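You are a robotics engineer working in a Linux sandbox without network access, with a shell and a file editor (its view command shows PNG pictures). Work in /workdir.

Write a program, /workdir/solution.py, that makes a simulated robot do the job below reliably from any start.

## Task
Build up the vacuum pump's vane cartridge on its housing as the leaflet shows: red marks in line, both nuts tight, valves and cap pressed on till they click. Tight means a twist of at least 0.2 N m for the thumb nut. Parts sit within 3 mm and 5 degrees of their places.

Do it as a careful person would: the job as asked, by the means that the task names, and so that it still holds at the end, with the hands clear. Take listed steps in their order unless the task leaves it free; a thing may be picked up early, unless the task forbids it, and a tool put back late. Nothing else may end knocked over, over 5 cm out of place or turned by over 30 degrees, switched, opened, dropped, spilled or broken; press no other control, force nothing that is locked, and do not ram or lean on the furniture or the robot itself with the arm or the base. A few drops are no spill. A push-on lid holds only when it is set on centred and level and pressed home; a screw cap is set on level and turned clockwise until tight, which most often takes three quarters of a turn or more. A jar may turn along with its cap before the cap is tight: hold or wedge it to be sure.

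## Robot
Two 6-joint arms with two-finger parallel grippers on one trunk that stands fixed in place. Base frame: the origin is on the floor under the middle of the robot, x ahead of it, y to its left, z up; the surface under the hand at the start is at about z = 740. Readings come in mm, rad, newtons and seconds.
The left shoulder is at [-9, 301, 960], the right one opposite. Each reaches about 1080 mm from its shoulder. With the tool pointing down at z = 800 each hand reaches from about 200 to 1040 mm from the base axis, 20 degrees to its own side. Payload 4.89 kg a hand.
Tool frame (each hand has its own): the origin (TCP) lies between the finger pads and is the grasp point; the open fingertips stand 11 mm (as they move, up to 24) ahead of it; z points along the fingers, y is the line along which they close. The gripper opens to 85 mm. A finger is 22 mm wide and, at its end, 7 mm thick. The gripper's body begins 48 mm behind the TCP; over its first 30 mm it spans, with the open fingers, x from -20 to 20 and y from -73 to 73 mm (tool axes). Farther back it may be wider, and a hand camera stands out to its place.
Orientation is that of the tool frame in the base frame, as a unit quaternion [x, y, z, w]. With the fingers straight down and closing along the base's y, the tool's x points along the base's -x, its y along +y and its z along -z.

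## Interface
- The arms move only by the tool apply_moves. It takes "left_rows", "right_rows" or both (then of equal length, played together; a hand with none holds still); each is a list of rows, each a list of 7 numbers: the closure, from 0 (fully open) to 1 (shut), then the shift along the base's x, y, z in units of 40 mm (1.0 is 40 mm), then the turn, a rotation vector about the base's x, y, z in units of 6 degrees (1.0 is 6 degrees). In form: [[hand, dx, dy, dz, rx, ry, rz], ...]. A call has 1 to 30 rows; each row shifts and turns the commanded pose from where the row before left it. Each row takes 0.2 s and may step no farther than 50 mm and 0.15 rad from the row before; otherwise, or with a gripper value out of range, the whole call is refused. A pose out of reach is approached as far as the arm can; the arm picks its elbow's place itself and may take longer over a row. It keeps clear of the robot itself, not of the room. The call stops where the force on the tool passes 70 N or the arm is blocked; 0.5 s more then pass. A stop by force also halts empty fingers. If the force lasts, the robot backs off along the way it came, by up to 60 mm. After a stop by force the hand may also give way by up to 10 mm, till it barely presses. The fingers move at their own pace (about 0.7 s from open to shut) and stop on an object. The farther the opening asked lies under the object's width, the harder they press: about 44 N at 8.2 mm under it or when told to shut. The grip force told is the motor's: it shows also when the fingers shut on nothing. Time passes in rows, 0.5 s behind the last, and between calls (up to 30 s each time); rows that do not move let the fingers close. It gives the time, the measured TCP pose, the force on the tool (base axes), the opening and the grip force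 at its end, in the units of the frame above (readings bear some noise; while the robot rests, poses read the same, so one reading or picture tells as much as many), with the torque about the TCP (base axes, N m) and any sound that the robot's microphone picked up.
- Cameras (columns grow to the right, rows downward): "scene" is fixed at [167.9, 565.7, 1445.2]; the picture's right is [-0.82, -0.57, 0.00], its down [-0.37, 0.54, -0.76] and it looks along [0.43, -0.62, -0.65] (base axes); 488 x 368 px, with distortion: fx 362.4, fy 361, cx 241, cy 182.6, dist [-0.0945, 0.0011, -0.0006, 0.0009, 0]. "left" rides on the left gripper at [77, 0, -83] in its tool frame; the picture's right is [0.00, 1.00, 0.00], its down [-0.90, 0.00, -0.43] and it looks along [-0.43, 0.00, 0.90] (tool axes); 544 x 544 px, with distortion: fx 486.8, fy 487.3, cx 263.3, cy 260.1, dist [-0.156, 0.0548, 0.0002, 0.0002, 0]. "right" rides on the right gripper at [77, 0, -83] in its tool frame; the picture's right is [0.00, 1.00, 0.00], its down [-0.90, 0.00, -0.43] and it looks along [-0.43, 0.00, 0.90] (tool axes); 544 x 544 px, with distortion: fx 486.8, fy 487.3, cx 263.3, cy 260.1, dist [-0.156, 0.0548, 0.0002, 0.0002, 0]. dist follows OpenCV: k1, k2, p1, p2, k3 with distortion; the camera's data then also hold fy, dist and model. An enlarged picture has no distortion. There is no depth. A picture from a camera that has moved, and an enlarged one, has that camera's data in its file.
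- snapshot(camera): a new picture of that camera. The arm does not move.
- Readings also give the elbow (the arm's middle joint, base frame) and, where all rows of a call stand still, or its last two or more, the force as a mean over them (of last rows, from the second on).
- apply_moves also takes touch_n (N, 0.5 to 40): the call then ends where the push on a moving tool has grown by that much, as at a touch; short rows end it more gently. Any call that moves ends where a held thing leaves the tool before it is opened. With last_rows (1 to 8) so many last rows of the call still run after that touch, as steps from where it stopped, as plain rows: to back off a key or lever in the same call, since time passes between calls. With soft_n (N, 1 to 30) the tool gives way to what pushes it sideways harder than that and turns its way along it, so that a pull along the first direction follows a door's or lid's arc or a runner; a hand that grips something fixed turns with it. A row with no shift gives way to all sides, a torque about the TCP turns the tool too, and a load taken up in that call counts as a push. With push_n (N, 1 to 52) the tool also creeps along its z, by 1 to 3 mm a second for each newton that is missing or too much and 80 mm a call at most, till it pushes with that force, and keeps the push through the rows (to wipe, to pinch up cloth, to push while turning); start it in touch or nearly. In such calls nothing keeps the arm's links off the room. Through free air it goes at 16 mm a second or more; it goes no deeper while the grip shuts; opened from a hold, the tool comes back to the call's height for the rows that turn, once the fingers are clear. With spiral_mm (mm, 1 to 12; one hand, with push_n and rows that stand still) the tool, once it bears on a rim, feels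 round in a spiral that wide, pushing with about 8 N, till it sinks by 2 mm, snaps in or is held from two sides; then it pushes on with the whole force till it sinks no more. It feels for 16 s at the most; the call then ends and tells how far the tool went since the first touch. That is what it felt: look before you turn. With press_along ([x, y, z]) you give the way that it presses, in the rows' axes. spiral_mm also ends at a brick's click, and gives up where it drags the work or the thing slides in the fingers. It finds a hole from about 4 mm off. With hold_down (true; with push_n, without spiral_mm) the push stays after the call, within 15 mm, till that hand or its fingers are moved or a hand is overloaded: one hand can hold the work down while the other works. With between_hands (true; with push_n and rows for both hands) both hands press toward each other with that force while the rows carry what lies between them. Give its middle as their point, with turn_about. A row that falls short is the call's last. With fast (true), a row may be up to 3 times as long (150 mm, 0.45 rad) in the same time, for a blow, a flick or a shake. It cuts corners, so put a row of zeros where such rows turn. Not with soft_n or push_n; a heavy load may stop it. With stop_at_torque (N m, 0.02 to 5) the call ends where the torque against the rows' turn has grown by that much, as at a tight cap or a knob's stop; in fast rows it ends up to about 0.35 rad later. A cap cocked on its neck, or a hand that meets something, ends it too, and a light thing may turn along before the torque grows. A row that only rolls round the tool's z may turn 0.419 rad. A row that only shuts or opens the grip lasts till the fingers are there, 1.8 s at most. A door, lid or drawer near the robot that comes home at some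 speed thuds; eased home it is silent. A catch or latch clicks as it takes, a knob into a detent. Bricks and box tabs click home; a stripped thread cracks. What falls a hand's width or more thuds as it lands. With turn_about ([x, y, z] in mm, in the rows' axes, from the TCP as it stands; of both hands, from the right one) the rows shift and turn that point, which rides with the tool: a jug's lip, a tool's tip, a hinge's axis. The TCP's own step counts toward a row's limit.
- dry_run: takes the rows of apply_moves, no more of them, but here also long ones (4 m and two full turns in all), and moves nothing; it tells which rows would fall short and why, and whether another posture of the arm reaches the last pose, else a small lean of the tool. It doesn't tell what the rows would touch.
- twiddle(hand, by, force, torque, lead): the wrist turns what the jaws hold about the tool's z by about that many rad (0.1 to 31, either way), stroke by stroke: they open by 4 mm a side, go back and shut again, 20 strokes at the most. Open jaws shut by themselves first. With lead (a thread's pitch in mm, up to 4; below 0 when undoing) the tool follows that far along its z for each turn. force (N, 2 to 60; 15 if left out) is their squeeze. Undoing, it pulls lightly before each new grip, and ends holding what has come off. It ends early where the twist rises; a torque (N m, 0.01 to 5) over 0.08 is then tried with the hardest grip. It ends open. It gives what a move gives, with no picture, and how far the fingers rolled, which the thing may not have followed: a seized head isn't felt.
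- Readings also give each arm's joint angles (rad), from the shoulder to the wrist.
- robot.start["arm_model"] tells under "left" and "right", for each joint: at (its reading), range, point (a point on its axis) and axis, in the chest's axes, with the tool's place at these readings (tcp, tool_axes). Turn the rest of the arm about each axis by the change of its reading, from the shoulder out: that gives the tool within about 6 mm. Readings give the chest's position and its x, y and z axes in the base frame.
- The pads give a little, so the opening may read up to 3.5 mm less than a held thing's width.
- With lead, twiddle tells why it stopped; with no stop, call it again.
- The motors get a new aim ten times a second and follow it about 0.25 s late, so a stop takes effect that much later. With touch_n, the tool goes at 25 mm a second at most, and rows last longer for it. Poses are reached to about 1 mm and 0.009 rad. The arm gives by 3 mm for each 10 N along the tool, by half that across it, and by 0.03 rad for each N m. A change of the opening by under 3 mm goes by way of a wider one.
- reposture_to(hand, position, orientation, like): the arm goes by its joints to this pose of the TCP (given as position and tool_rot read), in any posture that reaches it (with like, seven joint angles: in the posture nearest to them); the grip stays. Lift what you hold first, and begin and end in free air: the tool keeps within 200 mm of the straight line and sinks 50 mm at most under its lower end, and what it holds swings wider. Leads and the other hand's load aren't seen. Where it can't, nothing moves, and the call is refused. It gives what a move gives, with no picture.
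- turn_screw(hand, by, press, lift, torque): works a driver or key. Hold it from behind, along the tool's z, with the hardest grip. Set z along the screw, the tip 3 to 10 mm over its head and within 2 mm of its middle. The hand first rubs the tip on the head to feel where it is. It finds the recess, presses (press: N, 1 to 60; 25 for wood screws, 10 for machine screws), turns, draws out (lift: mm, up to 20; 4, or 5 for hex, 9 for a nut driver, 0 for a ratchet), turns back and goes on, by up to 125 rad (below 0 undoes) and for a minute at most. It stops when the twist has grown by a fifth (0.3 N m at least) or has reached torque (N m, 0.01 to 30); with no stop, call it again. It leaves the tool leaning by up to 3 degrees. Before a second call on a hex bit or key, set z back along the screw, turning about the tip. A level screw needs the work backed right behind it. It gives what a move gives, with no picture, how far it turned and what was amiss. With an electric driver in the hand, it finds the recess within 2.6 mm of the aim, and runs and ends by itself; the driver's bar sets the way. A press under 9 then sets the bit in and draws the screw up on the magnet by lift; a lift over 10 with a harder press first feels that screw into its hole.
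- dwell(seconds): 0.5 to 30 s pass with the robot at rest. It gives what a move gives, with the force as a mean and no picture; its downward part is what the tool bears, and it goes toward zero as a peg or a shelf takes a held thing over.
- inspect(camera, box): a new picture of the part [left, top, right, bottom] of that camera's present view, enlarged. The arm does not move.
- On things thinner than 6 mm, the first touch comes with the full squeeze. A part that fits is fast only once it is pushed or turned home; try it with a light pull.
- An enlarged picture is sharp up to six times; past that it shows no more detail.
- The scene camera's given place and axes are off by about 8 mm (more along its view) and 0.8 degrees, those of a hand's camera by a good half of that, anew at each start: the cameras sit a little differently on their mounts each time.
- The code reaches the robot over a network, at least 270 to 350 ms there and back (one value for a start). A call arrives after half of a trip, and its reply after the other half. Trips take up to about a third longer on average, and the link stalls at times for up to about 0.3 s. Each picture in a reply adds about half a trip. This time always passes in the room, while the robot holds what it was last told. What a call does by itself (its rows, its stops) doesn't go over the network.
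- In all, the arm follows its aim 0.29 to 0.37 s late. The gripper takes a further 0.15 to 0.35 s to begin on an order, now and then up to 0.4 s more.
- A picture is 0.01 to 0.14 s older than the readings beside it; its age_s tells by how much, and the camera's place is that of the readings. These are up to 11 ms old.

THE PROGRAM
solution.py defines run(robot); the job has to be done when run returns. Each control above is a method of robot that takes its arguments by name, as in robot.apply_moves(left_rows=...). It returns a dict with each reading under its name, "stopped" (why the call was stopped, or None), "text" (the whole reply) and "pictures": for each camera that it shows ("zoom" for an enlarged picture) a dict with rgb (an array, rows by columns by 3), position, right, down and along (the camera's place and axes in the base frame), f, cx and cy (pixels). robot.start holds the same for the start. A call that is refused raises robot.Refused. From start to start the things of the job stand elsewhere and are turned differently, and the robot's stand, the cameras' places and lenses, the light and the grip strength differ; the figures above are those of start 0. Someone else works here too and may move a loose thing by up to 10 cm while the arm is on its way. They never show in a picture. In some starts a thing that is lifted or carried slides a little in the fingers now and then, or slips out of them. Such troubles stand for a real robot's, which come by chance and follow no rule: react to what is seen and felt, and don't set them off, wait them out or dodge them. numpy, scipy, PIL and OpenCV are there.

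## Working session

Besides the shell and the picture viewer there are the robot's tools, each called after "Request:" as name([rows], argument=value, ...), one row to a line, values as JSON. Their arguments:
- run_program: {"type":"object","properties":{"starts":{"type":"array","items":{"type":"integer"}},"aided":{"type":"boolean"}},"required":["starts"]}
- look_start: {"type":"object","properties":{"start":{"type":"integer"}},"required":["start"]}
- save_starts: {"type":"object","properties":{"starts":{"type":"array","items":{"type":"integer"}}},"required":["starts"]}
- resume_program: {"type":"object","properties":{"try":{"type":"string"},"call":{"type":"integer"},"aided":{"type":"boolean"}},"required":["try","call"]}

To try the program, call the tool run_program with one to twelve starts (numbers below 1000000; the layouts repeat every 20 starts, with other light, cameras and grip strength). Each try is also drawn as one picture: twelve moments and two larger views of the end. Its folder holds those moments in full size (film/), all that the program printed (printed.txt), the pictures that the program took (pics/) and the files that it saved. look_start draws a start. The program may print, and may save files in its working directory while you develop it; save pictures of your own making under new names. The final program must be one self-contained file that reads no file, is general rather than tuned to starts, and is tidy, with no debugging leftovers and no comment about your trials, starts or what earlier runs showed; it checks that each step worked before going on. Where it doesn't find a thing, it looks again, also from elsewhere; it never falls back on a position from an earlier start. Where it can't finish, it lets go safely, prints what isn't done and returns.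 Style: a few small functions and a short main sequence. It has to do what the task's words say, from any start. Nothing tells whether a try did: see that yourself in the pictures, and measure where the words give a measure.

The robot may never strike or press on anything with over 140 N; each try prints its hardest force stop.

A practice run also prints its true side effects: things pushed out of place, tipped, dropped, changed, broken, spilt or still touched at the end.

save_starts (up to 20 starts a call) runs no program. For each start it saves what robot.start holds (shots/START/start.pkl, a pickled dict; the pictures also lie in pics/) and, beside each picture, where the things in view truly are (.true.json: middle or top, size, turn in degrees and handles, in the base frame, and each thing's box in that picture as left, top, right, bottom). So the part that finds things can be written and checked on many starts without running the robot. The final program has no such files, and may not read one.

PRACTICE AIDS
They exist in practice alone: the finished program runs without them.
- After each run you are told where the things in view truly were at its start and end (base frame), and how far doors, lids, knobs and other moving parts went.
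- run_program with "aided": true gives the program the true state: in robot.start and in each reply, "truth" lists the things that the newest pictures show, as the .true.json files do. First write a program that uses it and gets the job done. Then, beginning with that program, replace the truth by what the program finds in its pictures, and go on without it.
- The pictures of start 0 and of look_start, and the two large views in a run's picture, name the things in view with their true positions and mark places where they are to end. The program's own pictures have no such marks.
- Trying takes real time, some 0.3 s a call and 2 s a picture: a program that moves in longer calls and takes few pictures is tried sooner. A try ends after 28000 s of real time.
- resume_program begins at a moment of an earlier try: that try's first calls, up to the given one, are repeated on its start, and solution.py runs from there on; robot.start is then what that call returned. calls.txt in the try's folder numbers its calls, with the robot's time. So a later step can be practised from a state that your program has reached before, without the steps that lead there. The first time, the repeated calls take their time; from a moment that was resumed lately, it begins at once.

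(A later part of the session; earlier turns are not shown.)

```bash
cd /workdir && cat src/c_bench.py
```

```text
# ---------------------------------------------------------------- the bench

FAMILIES = [[SHORT_STATOR, TALL_STATOR, MIDDLE_PLATE, COVER], [TALL_ROTOR, SHORT_ROTOR],
            [NUT], [CAP], [SEAL], [VALVE], [TALL_VANE], [COLLAR], [SHORT_VANE]]
LEAFLET_HALF_WIDTH, LEAFLET_LENGTH, LEAFLET_LEAN = 209.0, 320.0, 60.0


def wood_at(views, points):
    """Which points of the bench any picture shows as bare wood."""
    return np.any([(lookup(view.colours["wood"], view.project(points)) > 0)
                   & (apply(inverse(view.pose), points)[..., 2] > 50) for view in views], axis=0)


def find_leaflet(views, floor):
    """The leaflet's foot: the edge of the wide gap in the wood behind the housing."""
    cells = np.dstack([*np.mgrid[-600:600:2.0, 0:400:2.0], np.zeros((600, 200))])
    wood = wood_at(views, apply(floor, cells))
    feet = np.mgrid[-220:220:3.0, 70:220:2.0].reshape(2, -1).T

    def bare(yaw, margin):
        half = LEAFLET_HALF_WIDTH + margin
        border = [(x, -margin, 0) for x in np.linspace(-200, 200, 40)]
        border += [(side * half, y, 0) for side in (-1, 1) for y in range(10, 130, 10)]
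        index = np.int32((feet[:, None] + apply(pose(yaw=yaw), border)[:, :2] + [600, 0]) / 2)
        return wood[index[..., 0], index[..., 1].clip(0, 199)].mean(1)

    yaws = np.arange(-15, 15.1, 1.0)
    scores = np.array([bare(yaw, 2) + bare(yaw, 7) - bare(yaw, -2) - bare(yaw, -7) for yaw in yaws])
    turn, foot = np.unravel_index(scores.argmax(), scores.shape)
    paper = floor @ pose(*feet[foot], yaw=yaws[turn], roll=LEAFLET_LEAN)
    return Solid(paper @ pose(0, LEAFLET_LENGTH / 2, -200), (LEAFLET_HALF_WIDTH, LEAFLET_LENGTH / 2, 0.5, 200))


def find_walls(views, z):
    """The walls stand where the wood ends, ahead of the robot and to its right."""
    cells = np.dstack([*np.mgrid[200:1400:4.0, -900:600:4.0], np.full((300, 375), z)])
    wood = wood_at(views, cells)
    back, right = cells[wood.sum(1) > 25, 0, 0].max(), cells[0, wood.sum(0) > 25, 1].min()
    return [Solid(pose(back + 100, 0, z), (100, 2000, 1, 2000)), Solid(pose(0, right - 100, z), (2000, 100, 1, 2000))]


class Bench:
    """What is known of the bench: its fixtures, the loose parts, other things and what is built."""

    def __init__(self, housing, views):
        self.housing, self.z = housing, housing[2, 3] - HOUSING_HEIGHT
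        self.floor = housing @ pose(z=-HOUSING_HEIGHT)
        self.flange = Solid(self.floor, (64, 44, 3, FLANGE_HEIGHT))
        self.leaflet, self.walls = find_leaflet(views, self.floor), find_walls(views, self.z)
        self.rack = self.find_rack(views)
        self.built = [Solid(self.floor, (*PLATE, HOUSING_HEIGHT))]
        self.rotor = np.eye(4)  # how the top rotor sits in the housing's frame
        self.parts, self.clutter = self.pins(), []
        self.upset = set()      # the kinds that may have fallen over
        self.doubts, self.bumps = [], []  # sightings that did not hold, and what the fingers have met

    def find_rack(self, views):
        racks = []
        for view in sorted(views, key=lambda view: -view.colours["steel"][:360].sum()):
            racks = strongest(racks + detect(view, [RACK], self.z, self.open_pixels(view, [self.leaflet])))
            if racks and racks[0].score > 0.7:
                break
        if not racks:
            raise Trouble("the rack is not in sight")
        return racks[0]

    def pins(self):
        return [Part(DOWEL, self.rack.pose @ pose(x, y, SLEEVE_TOP - SLEEVE_DEPTH), 1.0, SLEEVE_DEPTH) for x, y in SLEEVES]

    def empty_sleeves(self):
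        return [pin for pin in self.pins() if not any(overlap(pin, part) for part in self.parts_of(DOWEL))]

    def parts_of(self, kind):
        return [part for part in self.parts if part.kind.upright is kind]

    def sure(self, but=None):
        """The loose parts that have been seen well."""
        return [part for part in self.parts if part is not but and part.score > 0.6]

    def top(self):
        """The topmost plate of the stack."""
        return [solid for solid in self.built if solid.size[:3] == PLATE][-1]

    def add(self, part):
        self.built.append(part)
        if part.kind is COVER:
            self.built += [post(part.pose, 0, 0, 8.6, 17), *[post(part.pose, x, y, 3, 18.3) for x, y in NIPPLES]]

    def fixtures(self):
        """All that stands fast but the flange and the walls."""
        floor, rack = self.floor, self.rack.pose
        return [self.leaflet, self.rack, Solid(rack, (97, 11, 1, 6)), *[post(rack, x, y, 7, SLEEVE_TOP) for x, y in SLEEVES],
                Solid(self.housing, (5.1, 3.5, 1, SHAFT_TOP)), *[post(self.housing, x, y, 3, STUD_TOP) for x, y in STUDS],
                *[post(floor, x, y, 5.5, FLANGE_HEIGHT + 5) for x in (-56, 56) for y in (-36, 36)], *self.built]

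    def obstacles(self, but=None):
        loose = [thing for thing in self.parts + self.clutter if but is None or not overlap(thing, but)]
        return [*self.fixtures(), self.flange, *self.walls, *loose, *self.bumps]

    def around(self, part):
        """What the hand has to keep clear of as it takes a part."""
        if part.tilted:
            return [*self.obstacles(but=part), Solid(raised(self.floor, -1), (2000, 2000, 1, 0))]
        return standing_out(self.obstacles(but=part), part.pose[2, 3] + part.sunk)

    def free_spots(self, kind, but=None):
        """The most open spot in front of the housing on each side, in the housing's frame."""
        solids, best = self.obstacles(but), []
        for side in (1, -1):
            spots = np.array([(side * x, y, 0) for x in range(0, 250, 15) for y in range(-300, -90, 15)], float)
            room = np.min([distance_outside(solid.size, apply(inverse(solid.pose) @ self.floor, spots))
                           for solid in solids], axis=0) - kind.size[0]
            worths = np.minimum(room, 70) - 0.03 * np.linalg.norm(spots, axis=1)
            best.append((worths.max(), *spots[worths.argmax(), :2]))
        return [(x, y) for _, x, y in sorted(best, reverse=True)]

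    def open_pixels(self, view, solids):
        """The pixels near bare wood that these solids do not cover."""
        reach = 45 * view.pixels_per_mm(view.on_plane(view.centre[None], self.z)[0])
        near = cv2.distanceTransform(np.uint8(~view.colours["wood"]), cv2.DIST_L2, 3) < reach
        return near & view.clear & ~silhouettes(view, solids + self.walls, self.z, 2)

    def in_view(self, view, thing):
        return (apply(inverse(view.pose), thing.pose[:3, 3])[2] > 50
                and view.share(view.clear, surround(thing, 0, min(thing.size[3], 24))) > 0.9)

    def visible(self, part, tool):
        """The share of a part that the camera sees past other things from a tool pose."""
        points = np.vstack([surround(part, -1, z, 8) for z in (part.sunk + 2, part.size[3])])
        rays = points + np.linspace(0.02, 1, 40)[:, None, None] * ((tool @ MOUNT)[:3, 3] - points)
        room = np.min([distance_from(solid, rays).min(0) for solid in self.obstacles(but=part)], axis=0)
        local = apply(inverse(tool @ MOUNT), points)
        return np.mean((room > 0) & (abs(local[:, :2]).max(1) < 0.5 * local[:, 2]))

    def doubted(self, kind, spot):
        """Whether a close look has twice failed to show a kind at a spot."""
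        return sum(other is kind.upright and np.linalg.norm((at - spot)[:2]) < 12 for other, at in self.doubts) > 1

    def forget(self, part, doubt=False):
        self.parts = [other for other in self.parts if other is not part]
        if doubt:
            self.doubts.append((part.kind.upright, part.middle))

    def keep(self, found):
        found = [part for part in found if not self.doubted(part.kind, part.middle)]
        self.parts = strongest(found + [part for part in self.parts if part.score > 0.25])

    def observe(self, view, wanted):
        """Bring the loose things up to date with one picture."""
        perched = [part for part in self.parts if part.pose[2, 3] > self.z + 5]
        free = self.open_pixels(view, [*self.fixtures(), self.flange, *perched])
        for part in self.parts:
            if self.in_view(view, part) and view.share(free, surround(part, -1, part.size[3])) > 0.8:
                part.score *= 0.85 * (view.share(view.colours["wood"], surround(part, -1, part.size[3])) < 0.5)
        found = []
        for family in FAMILIES:
            kinds = [kind for kind in family if kind in wanted]
            new = detect(view, kinds, self.z, free) if kinds else []
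            if family[0].colour != "black":
                free &= ~silhouettes(view, new, self.z, 1.5)
            found += [part for part in new if not any(overlap(part, solid) for solid in (self.flange, self.rack))]
        self.keep(found + self.racked_vanes(view) * (TALL_VANE in wanted))
        self.note_clutter(view, free)

    def racked_vanes(self, view):
        slots = [Part(TALL_VANE, self.rack.pose @ pose(x, y, RACK_HEIGHT - SLOT_DEPTH), 0.9, SLOT_DEPTH) for x, y in SLOTS]
        return [vane for vane in slots if self.in_view(view, vane)
                and view.share(view.colours["brown"], np.vstack([surround(vane, -1.5, z) for z in (12, 21)])) > 0.2]

    def racked_pins(self, view):
        return [pin for pin in self.empty_sleeves() if refind(view, DOWEL.above(48), pin.pose, 3).score > 0.42]

    def note_clutter(self, view, free):
        """Keep as an obstacle whatever else lies on the wood."""
        scale = view.pixels_per_mm(view.on_plane(view.centre[None], self.z)[0])
        rest = free & ~view.colours["wood"] & ~silhouettes(view, [*self.fixtures(), self.flange, *self.parts], self.z, 5)
        rest = cv2.morphologyEx(np.uint8(rest), cv2.MORPH_OPEN, np.ones((int(3 * scale) + 1,) * 2))
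        self.clutter = [thing for thing in self.clutter if not self.in_view(view, thing)]
        for contour in cv2.findContours(rest, cv2.RETR_EXTERNAL, cv2.CHAIN_APPROX_SIMPLE)[0]:
            (x, y), (length, width), yaw = cv2.minAreaRect(np.float32(view.on_plane(contour[:, 0], self.z)[:, :2]))
            thing = Solid(pose(x, y, self.z, yaw), (length / 2, width / 2, 1, min(60, 1.5 * min(length, width))))
            if (max(length, width) < 120 and x > self.housing[0, 3] - 430
                    and view.share(view.colours["wood"], surround(thing, 4, 0)) > 0.6):
                self.clutter.append(thing)

    def evidence(self, view, kind, but=None):
        """How much each pixel of a picture speaks for a lost part or, below 0, against it."""
        loose, fixed = self.sure(but), [*self.fixtures(), self.flange]
        red_marks = post(self.floor, 0, -PLATE[1], 7, top_of(self.top()) - self.z)
        alike = [self.leaflet, *self.walls, *loose, red_marks, *[part for part in self.built if part.size[:3] != PLATE]]
        alike += {"steel": fixed, "black": fixed, "blue": [self.flange, self.built[0]]}.get(kind.colour, [])
        shows = cv2.morphologyEx(np.uint8(view.colours[kind.colour]), cv2.MORPH_CLOSE, np.ones((5, 5))) > 0
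        bare = view.colours["wood"] & ~silhouettes(view, fixed + loose, self.z, 1)
        return np.float32(np.where(shows & ~silhouettes(view, alike, self.z, 2), 1, -0.4 * bare))

    def clues(self, view, kind):
        """The spots where a picture shows a patch of a part's colour that nothing known accounts for."""
        patches = cv2.morphologyEx(np.uint8(self.evidence(view, kind) > 0), cv2.MORPH_OPEN, np.ones((3, 3)))
        _, _, stats, pixels = cv2.connectedComponentsWithStats(patches)
        supports, found = [self.flange, self.rack, self.top()], []
        for area, pixel in zip(stats[1:, cv2.CC_STAT_AREA], pixels[1:]):
            ray = view.on_plane(np.tile(pixel, (24, 1)), self.z + np.arange(120, 0, -5)[:, None])
            hits = np.min([distance_from(support, ray - 5 * UP) for support in supports], axis=0) < 0
            spot = ray[hits.argmax() if hits.any() else -1]
            share = area / view.pixels_per_mm(spot) ** 2 / (2 * kind.size[0] * kind.height)
            if 0.1 < share < 6 and spot[1] < 380 and spot[0] > self.housing[0, 3] - 440 and not self.doubted(kind, spot):
                found.append((abs(np.log(share)), spot))
        return [spot for _, spot in sorted(found, key=lambda entry: entry[0])[:4]]

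    def ground(self, spot, but=None):
        """A function that gives the height of the bench, or of what stands on it, under points near a spot."""
        corner = spot[:2] - 150
        cells = np.dstack([*np.mgrid[:300, :300][::-1], np.zeros((300, 300))]) + [*corner, 0]
        heights = np.full((300, 300), self.z, np.float32)
        for solid in [*self.fixtures(), self.flange, *self.sure(but)]:
            if leaning(solid.pose) < 4 and distance_from(solid, spot) < 150:
                covered = distance_outside(solid.size, apply(inverse(solid.pose), cells)) < -1.5
                heights[covered] = heights[covered].clip(top_of(solid))
        return lambda points: cv2.remap(heights, np.float32(points[..., :2] - corner), None, cv2.INTER_NEAREST,
                                        borderMode=cv2.BORDER_REPLICATE)

    def make_out(self, views, kind, spot, radius, but=None):
        """The best match for a part near a spot, however it may lie there."""
        evidence = [self.evidence(view, kind, but) for view in views]
        return find_fallen(views, evidence, kind, spot, radius, self.ground(spot, but))

    def search_top(self, view, support, kinds):
        """Look for small parts that rest on the flange, the rack or the stack."""
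        z = top_of(support)
        layer = Solid(raised(support.pose, support.size[3]), (*support.size[:3], 16))
        free = view.clear & silhouettes(view, [layer], z, 6) & ~silhouettes(view, standing_out(self.fixtures(), z), z, 0)
        self.keep([part for kind in kinds if kind.size[1] < 20 for part in detect(view, [kind], z, free, 12)
                   if part.score > 0.56 and distance_from(support, raised(part.pose, -9)[:3, 3]) < -1.5])

    def watch_rotor(self, view, housing):
        """Note how the top rotor sits, as long as it is in sight."""
        rotors = [part for part in self.built if isinstance(part, Part) and part.kind in (TALL_ROTOR, SHORT_ROTOR)]
        if rotors and top_of(rotors[-1]) > top_of(self.top()) - 2:
            seat = housing @ inverse(self.housing) @ rotors[-1].pose
            seen = fit([view], rotors[-1].kind.above(12), seat, (0.4, 0.4, 0, 0, 0, 4), 1.5)
            self.rotor = inverse(seat) @ seen.pose if seen.score > 0.4 else np.eye(4)
```

```bash
cd /workdir && cat src/d_arm.py src/e_plan.py
```

```text
# ---------------------------------------------------------------- the arms

DOWN = pose(pitch=180)
FULL_OPENING = 85.3
WRIST_BACK, WRIST_INSET, WRIST_LINK, FOREARM_OFFSET, ARM_REACH = 242.0, 134.0, 100.0, 127.0, 822.0
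STILL = [0.0] * 6


def tip_ahead(opening):
    """How far the fingertips stand ahead of the TCP; they swing on links as they close."""
    return np.sqrt(57.5 ** 2 - (37 - (FULL_OPENING - opening) / 2) ** 2) - 33.3


def raised(matrix, height):
    return nudged(matrix, height * UP)


def aimed(point, distance, yaw, pitch=0.0, aside=0.0):
    """The tool pose from which the camera looks at a point."""
    return pose(*point, yaw, pitch) @ DOWN @ pose(pitch=-25.5) @ pose(0, aside, -distance, yaw=90) @ inverse(MOUNT)


class Arm:
    def __init__(self, robot, side):
        self.robot, self.side, self.camera = robot, side, Camera()
        self.lens = robot.start["pictures"][side]
        self.outward = 1 if side == "left" else -1
        self.base = np.add(robot.start["arm_model"][side]["point"][0], robot.start["chest position"])
        self.rest = pose(450, 370 * self.outward, 1080) @ DOWN
        self.opening, self.clicks = FULL_OPENING, 0
        self.housing = None  # the housing's pose as this arm's camera sees it
        self.held = None     # the grip on the part in the fingers
        self.note(robot.start)

    def note(self, reply):
        self.tool = pose(*reply[self.side + "_position"])
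        self.tool[:3, :3] = Rotation.from_quat(reply[self.side + "_tool_rot"]).as_matrix()
        self.width = reply[self.side + "_width"]
        self.clicks += any(sound in reply["text"] for sound in ("snap", "click"))
        return reply

    # ---- what the arm can do

    def wrist(self, tool):
        """The wrist's centre, the way its link points, and the way across the arm's plane."""
        centre = apply(tool, -WRIST_BACK * UP)
        x, y, _ = centre - self.base
        angle = np.arctan2(y, x) + self.outward * np.arcsin(min(1, WRIST_INSET / np.hypot(x, y)))
        across = np.array([-np.sin(angle), np.cos(angle), 0])
        link = np.cross(tool[:3, 2], across)
        return centre, link / np.linalg.norm(link), across

    def twist(self, tool):
        """How far the last joint is turned from its middle."""
        x, y, _ = self.wrist(tool)[1] @ tool[:3, :3]
        return np.degrees(np.arctan2(-y, -x))

    def joints(self, tool):
        """The middles of the three housings at the end of the forearm."""
        centre, link, across = self.wrist(tool)
        inner = centre - WRIST_LINK * link
        return np.array([centre, inner, inner + self.outward * FOREARM_OFFSET * across])

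    def reaches(self, tool):
        span = np.sqrt(np.sum((self.joints(tool)[1] - self.base) ** 2) - WRIST_INSET ** 2)
        return 140 < span < ARM_REACH and abs(self.twist(tool)) < 160

    # ---- moving

    def rows(self, start, end, pace):
        """Rows along a straight line, turning the way round that the wrist can go."""
        turn = self.twist(end) - self.twist(start)
        turn += wrap(heading(end) - heading(start) - turn)
        lean = turn_between(start, pose(yaw=-turn) @ end)
        shift = end[:3, 3] - start[:3, 3]
        count = int(max(np.linalg.norm(shift) / pace, np.hypot(turn, np.linalg.norm(lean)) / 8.2)) + 1
        poses = [pose(yaw=turn * k / count) @ nudged(start, 0, lean * k / count) for k in range(count + 1)]
        return [[*shift / count / 40, *turn_between(a, b) / 6] for a, b in zip(poses, poses[1:])]

    def play(self, rows, **options):
        """Run rows; only a guarded move may be stopped, and nothing held may get lost."""
        rows = [[float(v) for v in (1 - self.opening / FULL_OPENING, *row)] for row in rows]
        for first in range(0, len(rows), 30):
            reply = self.note(self.robot.apply_moves(**{self.side + "_rows": rows[first:first + 30]}, **options))
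            if self.held and not self.held.fits(self.width):
                name, self.held = self.held.kind.name, None
                raise Trouble(f"the {name} has left the fingers")
            if reply["stopped"] and not options:
                raise Trouble(f"the {self.side} arm {reply['stopped']}")
            if reply["stopped"]:
                break
        return reply

    def move(self, *poses, pace=45.0, **options):
        """Go through poses, with a pause at each corner so that it is not cut."""
        rows, start = [], self.tool
        for end in poses:
            if end is poses[-1] or not np.allclose(start, end, rtol=0, atol=[0.02, 0.02, 0.02, 3]):
                rows += self.rows(start, end, pace) + [STILL] * (not options)
                start = end
        return self.play(rows, **options)

    def settle(self, tool, point, tolerance):
        """Correct the pose till a point of the tool's frame stands at its place."""
        for _ in range(4):
            error = apply(tool, point) - apply(self.tool, point)
            askew = np.linalg.norm(turn_between(self.tool, tool)) > 0.55
            if np.linalg.norm(error * [1, 1, 0.5]) < tolerance and not askew:
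                break
            self.play(self.rows(self.tool, tool if askew else nudged(self.tool, error), 45))

    def lower(self, z, touch):
        """Go straight down till the TCP is at a height or the push has grown by touch newtons."""
        return self.move(raised(self.tool, min(z - self.tool[2, 3], -1.0)), pace=3, touch_n=touch)

    def wiggle(self, centre, radius, twist):
        """Push down lightly while going to and fro across a spot, each time in a new direction."""
        share = np.linspace(0, 1, 29)
        way = radius * np.sin(7 * np.pi * share) * np.exp(1j * np.pi * share)
        path = np.c_[centre[0] + way.real, centre[1] + way.imag, twist * np.sin(4 * np.pi * share)]
        steps = np.diff(path, axis=0, prepend=[[*self.tool[:2, 3], 0]])
        return self.play([[x / 40, y / 40, 0, 0, 0, yaw / 6] for x, y, yaw in steps], push_n=5, press_along=[0, 0, -1])

    def set_fingers(self, opening):
        self.held, self.opening = None, float(np.clip(opening, 0, FULL_OPENING))
        self.play([STILL])

    # ---- looking

    def snapshot(self):
        return self.camera.view(self.robot.snapshot(camera=self.side)["pictures"][self.side], self.tool[:3, 3])

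    def close_up(self, point, radius):
        """An enlarged picture of what lies within a radius of a point."""
        lens, local = self.lens, apply(inverse(self.tool @ MOUNT @ self.camera.error), point)
        flat = local[:2] / local[2]
        half = np.clip(lens["f"] * radius / local[2], 46, 270)
        middle = flat * (1 + lens["dist"][0] * flat @ flat) * lens["f"] + [lens["cx"], lens["cy"]]
        middle = np.clip(middle, half, len(lens["rgb"]) - half)
        reply = self.robot.inspect(camera=self.side, box=[float(v) for v in (*middle - half, *middle + half)])
        return self.camera.view(reply["pictures"]["zoom"], self.tool[:3, 3])


# ---------------------------------------------------------------- planning grips

BODY = np.array([(100.0, 0, -87), (-55, 0, -86), (48, 0, -190), (-48, 0, -190)])


@dataclass(eq=False)
class Step:
    """A place for a part, in the housing's frame."""
    kind: Kind
    x: float
    y: float
    z: float
    gates: tuple          # the heights at which the part meets something that guides it
    surface: float = None  # the height that the fingertips must stay over
    finish: str = ""
    period: float = None  # the turn after which the part is right again; 0 for any turn
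    gap: float = 5.0      # how far the fingers open to let go

    def __post_init__(self):
        self.surface = self.z if self.surface is None else self.surface
        self.period = self.kind.period if self.period is None else self.period


def box_points(xs, ys, zs, spacing):
    """Points on the leading face and the two x faces of a box in the tool's frame."""
    x, y, z = (np.linspace(*ends, int(abs(ends[1] - ends[0]) / step) + 2)
               for ends, step in ((xs, spacing), (ys, spacing), (zs, 2 * spacing)))
    return np.vstack([np.stack(np.meshgrid(*axes), -1).reshape(-1, 3) for axes in ((x, y, zs[:1]), (xs, y, z))])


@lru_cache(maxsize=30)
def hand_points(held, opened):
    """The room that the hand takes as its fingers go from one opening to a wider one."""
    tip, inner, outer = tip_ahead(held), held / 2, opened / 2
    spread = 65 + 12 * opened / FULL_OPENING
    finger = np.vstack([box_points((-11, 11), (inner, outer + 7), (tip, tip - 7), 3),
                        box_points((-11, 11), (inner, outer + 12.5), (tip - 6, tip - 41), 4),
                        box_points((-15, 15), (inner, outer + 33), (tip - 41, tip - 60), 4),
                        box_points((-17.5, 17.5), (min(inner, 9), spread), (tip - 63, -51), 5),
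                        box_points((-20, 20), (0, spread), (-51, -106), 10)])
    barrel = [outline(r, r, r, 20)[0] + z * UP for r, z in ((38, -106), (45, -140), (48, -190))]
    return np.vstack([finger, finger * [1, -1, 1], *barrel, box_points((40, 100), (-18, 18), (-87, -125), 12),
                      box_points((-55, -30), (-18, 18), (-86, -125), 12)])


def clearances(arm, tools, points, solids):
    """How much room the hand and the forearm's end have at some poses near one another, up to 6 mm."""
    points, joints = np.array([apply(tool, points) for tool in tools]), np.array([arm.joints(tool) for tool in tools])
    room, lowest, span = np.full(len(tools), 6.0), points[..., 2].min(0), 150 + 3 * max(map(leaning, tools))
    for solid in solids:
        room = np.minimum(room, distance_from(solid, joints).min(1) - 62)
        if distance_from(solid, apply(tools[0], -20 * UP)) < span:
            room = np.minimum(room, distance_from(solid, points[:, lowest < top_of(solid) + 6]).min(1, initial=6.0))
    return room


def standing_out(solids, z):
    """The solids that rise over a surface which the hand is not going to pass."""
    return [solid for solid in solids if top_of(solid) > z + 1]


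def in_reach(arm, tool):
    """Whether the arm gets to a pose from above, with its wrist and the hand's body off the bench."""
    lowest = min(apply(tool, BODY)[:, 2].min(), arm.joints(tool)[:, 2].min() - 62)
    return (lowest > arm.housing[2, 3] - HOUSING_HEIGHT + 10
            and arm.reaches(tool) and arm.reaches(raised(tool, max(0, 915 - tool[2, 3]))))


@dataclass(eq=False)
class Grip:
    """A way to hold a part: its pose in the tool's frame, its width, and the opening round it."""
    kind: Kind
    pose: np.ndarray
    width: float
    opened: float
    turned: "Grip" = None  # the same grip on the part as it is set down, if it is turned on the way

    @property
    def carried(self):
        return self.turned or self

    def tool(self, place):
        return place @ inverse(self.pose)

    def points(self, gap):
        return hand_points(max(0, self.width - 2), self.width + gap)

    def fits(self, width):
        return max(1.5, self.width - 4) < width < self.width + 2

    def lift(self, depth):
        """How far over its seat the part is let go, if that lies so deep under a surface."""
        tips = apply(inverse(self.pose), [(x, 0, tip_ahead(self.width)) for x in (-11, 11)])
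        return max(0.0, depth + 0.8 - tips[:, 2].min())

    def contact(self):
        """How much of the part's axis lies between the pads."""
        kind = self.kind.upright
        axis = apply(self.pose @ self.kind.turn, np.outer(np.arange(kind.neck + 1.5, kind.height - 1, 0.25), UP))
        return 0.25 * np.sum((abs(axis[:, 0]) < 11) & (abs(axis[:, 2] - tip_ahead(self.width) + 15) < 15))


def grip_of(kind, yaw, shift, gap, lean, bite):
    a, b, _, height = kind.size
    width = 2 * (a if yaw % 180 == 90 else b) * (bite > 0)
    lowest = (1.2 if height > 6 else 0.3) + 11 * np.sin(np.radians(abs(lean)))
    tips = pose(yaw=yaw) @ pose(shift, 0, max(height - bite, lowest), pitch=lean)
    return Grip(kind, inverse(tips @ DOWN @ pose(z=-tip_ahead(max(0, width - 2)))), width, width + gap)


def plain_grips(kind, exact):
    """Batches of like grips that keep a part as it rests, with their costs; exact ones stand upright."""
    a, b, r, _ = kind.size
    reach = 7 if r == b else 9 if a < 20 else 18 if exact else 36
    shifts = [0] if kind is NUT and exact else np.linspace(-reach, reach, 19 if exact else 7)
    sides_ = [range(0, 360, 15)] if r == b else [(0, 180)] if exact or a > 20 else [(0, 180), (90, 270)]
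    if kind.righted and kind.size[3] > 5 and r < b:
        shifts = [0]
    leans = [0] if exact or kind.height < 6 else [0, -12, 12, -22, 22, -30, 30]
    bites = [kind.bite] if exact or kind.righted else [kind.bite, 4.0]
    styles = [(1.8 * abs(shift) / reach + 0.1 * abs(lean) + 0.25 * (13 - gap) + 2 * (bite < kind.bite),
               yaws, (shift, gap, lean, bite))
              for yaws in sides_ for shift in shifts for gap in (13, 8, 5) for lean in leans for bite in bites]
    for cost, yaws, style in sorted(styles, key=lambda style: style[0]):
        yield cost, [grip_of(kind, yaw, *style) for yaw in yaws]


def turning_grip(kind, side, shift, gap, lean):
    """A grip that leans toward the end that is to come up, with the camera on one side or the other."""
    grip = grip_of(kind, 90 - 90 * side, side * shift, gap, side * lean, kind.bite)
    return replace(grip, turned=replace(grip, kind=kind.righted, pose=grip.pose @ kind.turn @ inverse(kind.righted.turn)))


def turning_grips(kind):
    """Batches of like grips that give a fallen part a quarter turn, with their costs."""
    styles, drop = [], 0.7 if kind.upright in (TALL_VANE, SHORT_VANE) else 7
    for lean in (35, 42, 49, 55, 61):
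        grips = {shift: turning_grip(kind, 1, shift, 0, lean) for shift in np.arange(-12, kind.size[0] + 15, 0.5)}
        worths = {shift: min(grip.contact(), 8) - 0.5 * grip.turned.lift(0) + 0.01 * shift
                  for shift, grip in grips.items() if grip.contact() > 2 and grip.turned.lift(0) < drop}
        if worths:
            shift = max(worths, key=worths.get)
            styles += [(0.25 * (13 - gap) + 0.05 * abs(lean - 45) + 0.4 * (8.6 - worths[shift]), side, shift, gap, lean)
                       for side in (1, -1) for gap in (13, 8, 5)]
    for cost, *style in sorted(styles):
        grip = turning_grip(kind, *style)
        yield cost, [replace(grip, pose=grip.pose @ pose(yaw=spin)) for spin in np.arange(0, 360, kind.period or 15)]


def best_setting(arm, grip, step, seat, solids):
    """Of the ways round that a held part may go to its seat, the roomiest: its room and pose."""
    seats = [seat @ pose(yaw=turn) for turn in np.arange(0, 360, step.period or 10)]
    tools = {k: grip.tool(raised(seat, grip.lift(step.surface - step.z))) for k, seat in enumerate(seats)}
    tools = {k: tool for k, tool in tools.items() if in_reach(arm, tool)}
    if not tools:
        return -np.inf, None
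    solids = standing_out(solids, seat[2, 3] + step.surface - step.z)
    room = clearances(arm, list(tools.values()), grip.points(step.gap), solids)
    best = np.argmax(np.minimum(room, 3) - [0.004 * abs(arm.twist(tool)) for tool in tools.values()])
    return room[best], seats[list(tools)[best]]


def best_grip(arm, part, batches, bench, step, seat):
    """The roomiest grip on a part that has room at the part's next seat too."""
    best, best_worth, settings = None, -np.inf, {}
    near, solids = bench.around(part), bench.obstacles(but=part)
    for cost, grips in batches:
        if 10 - cost < best_worth + 0.5:
            break
        grips = [grip for grip in grips if in_reach(arm, grip.tool(part.pose)) and grip.lift(part.sunk) < 0.6]
        if not grips:
            continue
        tools = [grip.tool(part.pose) for grip in grips]
        rooms = clearances(arm, tools, grips[0].points(grips[0].opened - grips[0].width), near)
        for grip, tool, room in zip(grips, tools, rooms):
            key = tuple(np.round(grip.carried.pose[:3, 0 if step.period else 2:], 2).flat)
            if room > 1.2 and key not in settings:
                settings[key] = best_setting(arm, grip.carried, step, seat, solids)[0]
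            if room > 1.2 and settings[key] > 0.2:
                worth = min(room, 5) + 2 * min(settings[key], 2.5) - cost - 0.004 * abs(arm.twist(tool))
                if worth > best_worth:
                    best, best_worth = grip, worth
    return best


def best_drag(arm, part, solids):
    """Where shut fingertips can bear on a part, and the shift that slides it into the open."""
    solids, border = standing_out(solids, part.pose[2, 3] - rise(part)), surround(part, -1, 0.5)
    level = pose(*apply(part.pose, part.size[3] * UP) - part.size[3] * UP, heading(part.pose))
    shifts = 45 * outline(1, 1, 1, 24)[1]
    paths = border + shifts[:, None, None] * np.linspace(0, 1, 7)[:, None, None]
    room = np.min([distance_outside(solid.size, apply(inverse(solid.pose), paths)).min(2) for solid in solids], axis=0)
    worths = np.minimum(room[:, -1], 40) + 20 * np.minimum(room.min(1) - room[0, 0], 0)
    tips = [grip_of(part.kind, yaw, shift, 0, 0, 0).tool(level) for yaw in range(0, 360, 15) for shift in (0, -7, 7)]
    tools = [tip @ pose(y=side) for tip in tips if in_reach(arm, tip) for side in (0, -4, 4)]
    tools = [tool for tool in tools if clearances(arm, [tool], hand_points(0, 0), solids)[0] > 1]
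    tools = sorted(tools, key=lambda tool: apart(tool, part.pose))[:40]
    for shift in shifts[np.argsort(-worths)[:4]] if tools else ():
        rooms = np.min([clearances(arm, [nudged(tool, share * shift) for tool in tools], hand_points(0, 0), solids)
                        for share in (0, 0.5, 1)], axis=0)
        best = np.argmax(np.minimum(rooms, 3) - [0.15 * apart(tool, part.pose) for tool in tools])
        if rooms[best] > 1:
            return tools[best], shift
    return None
```

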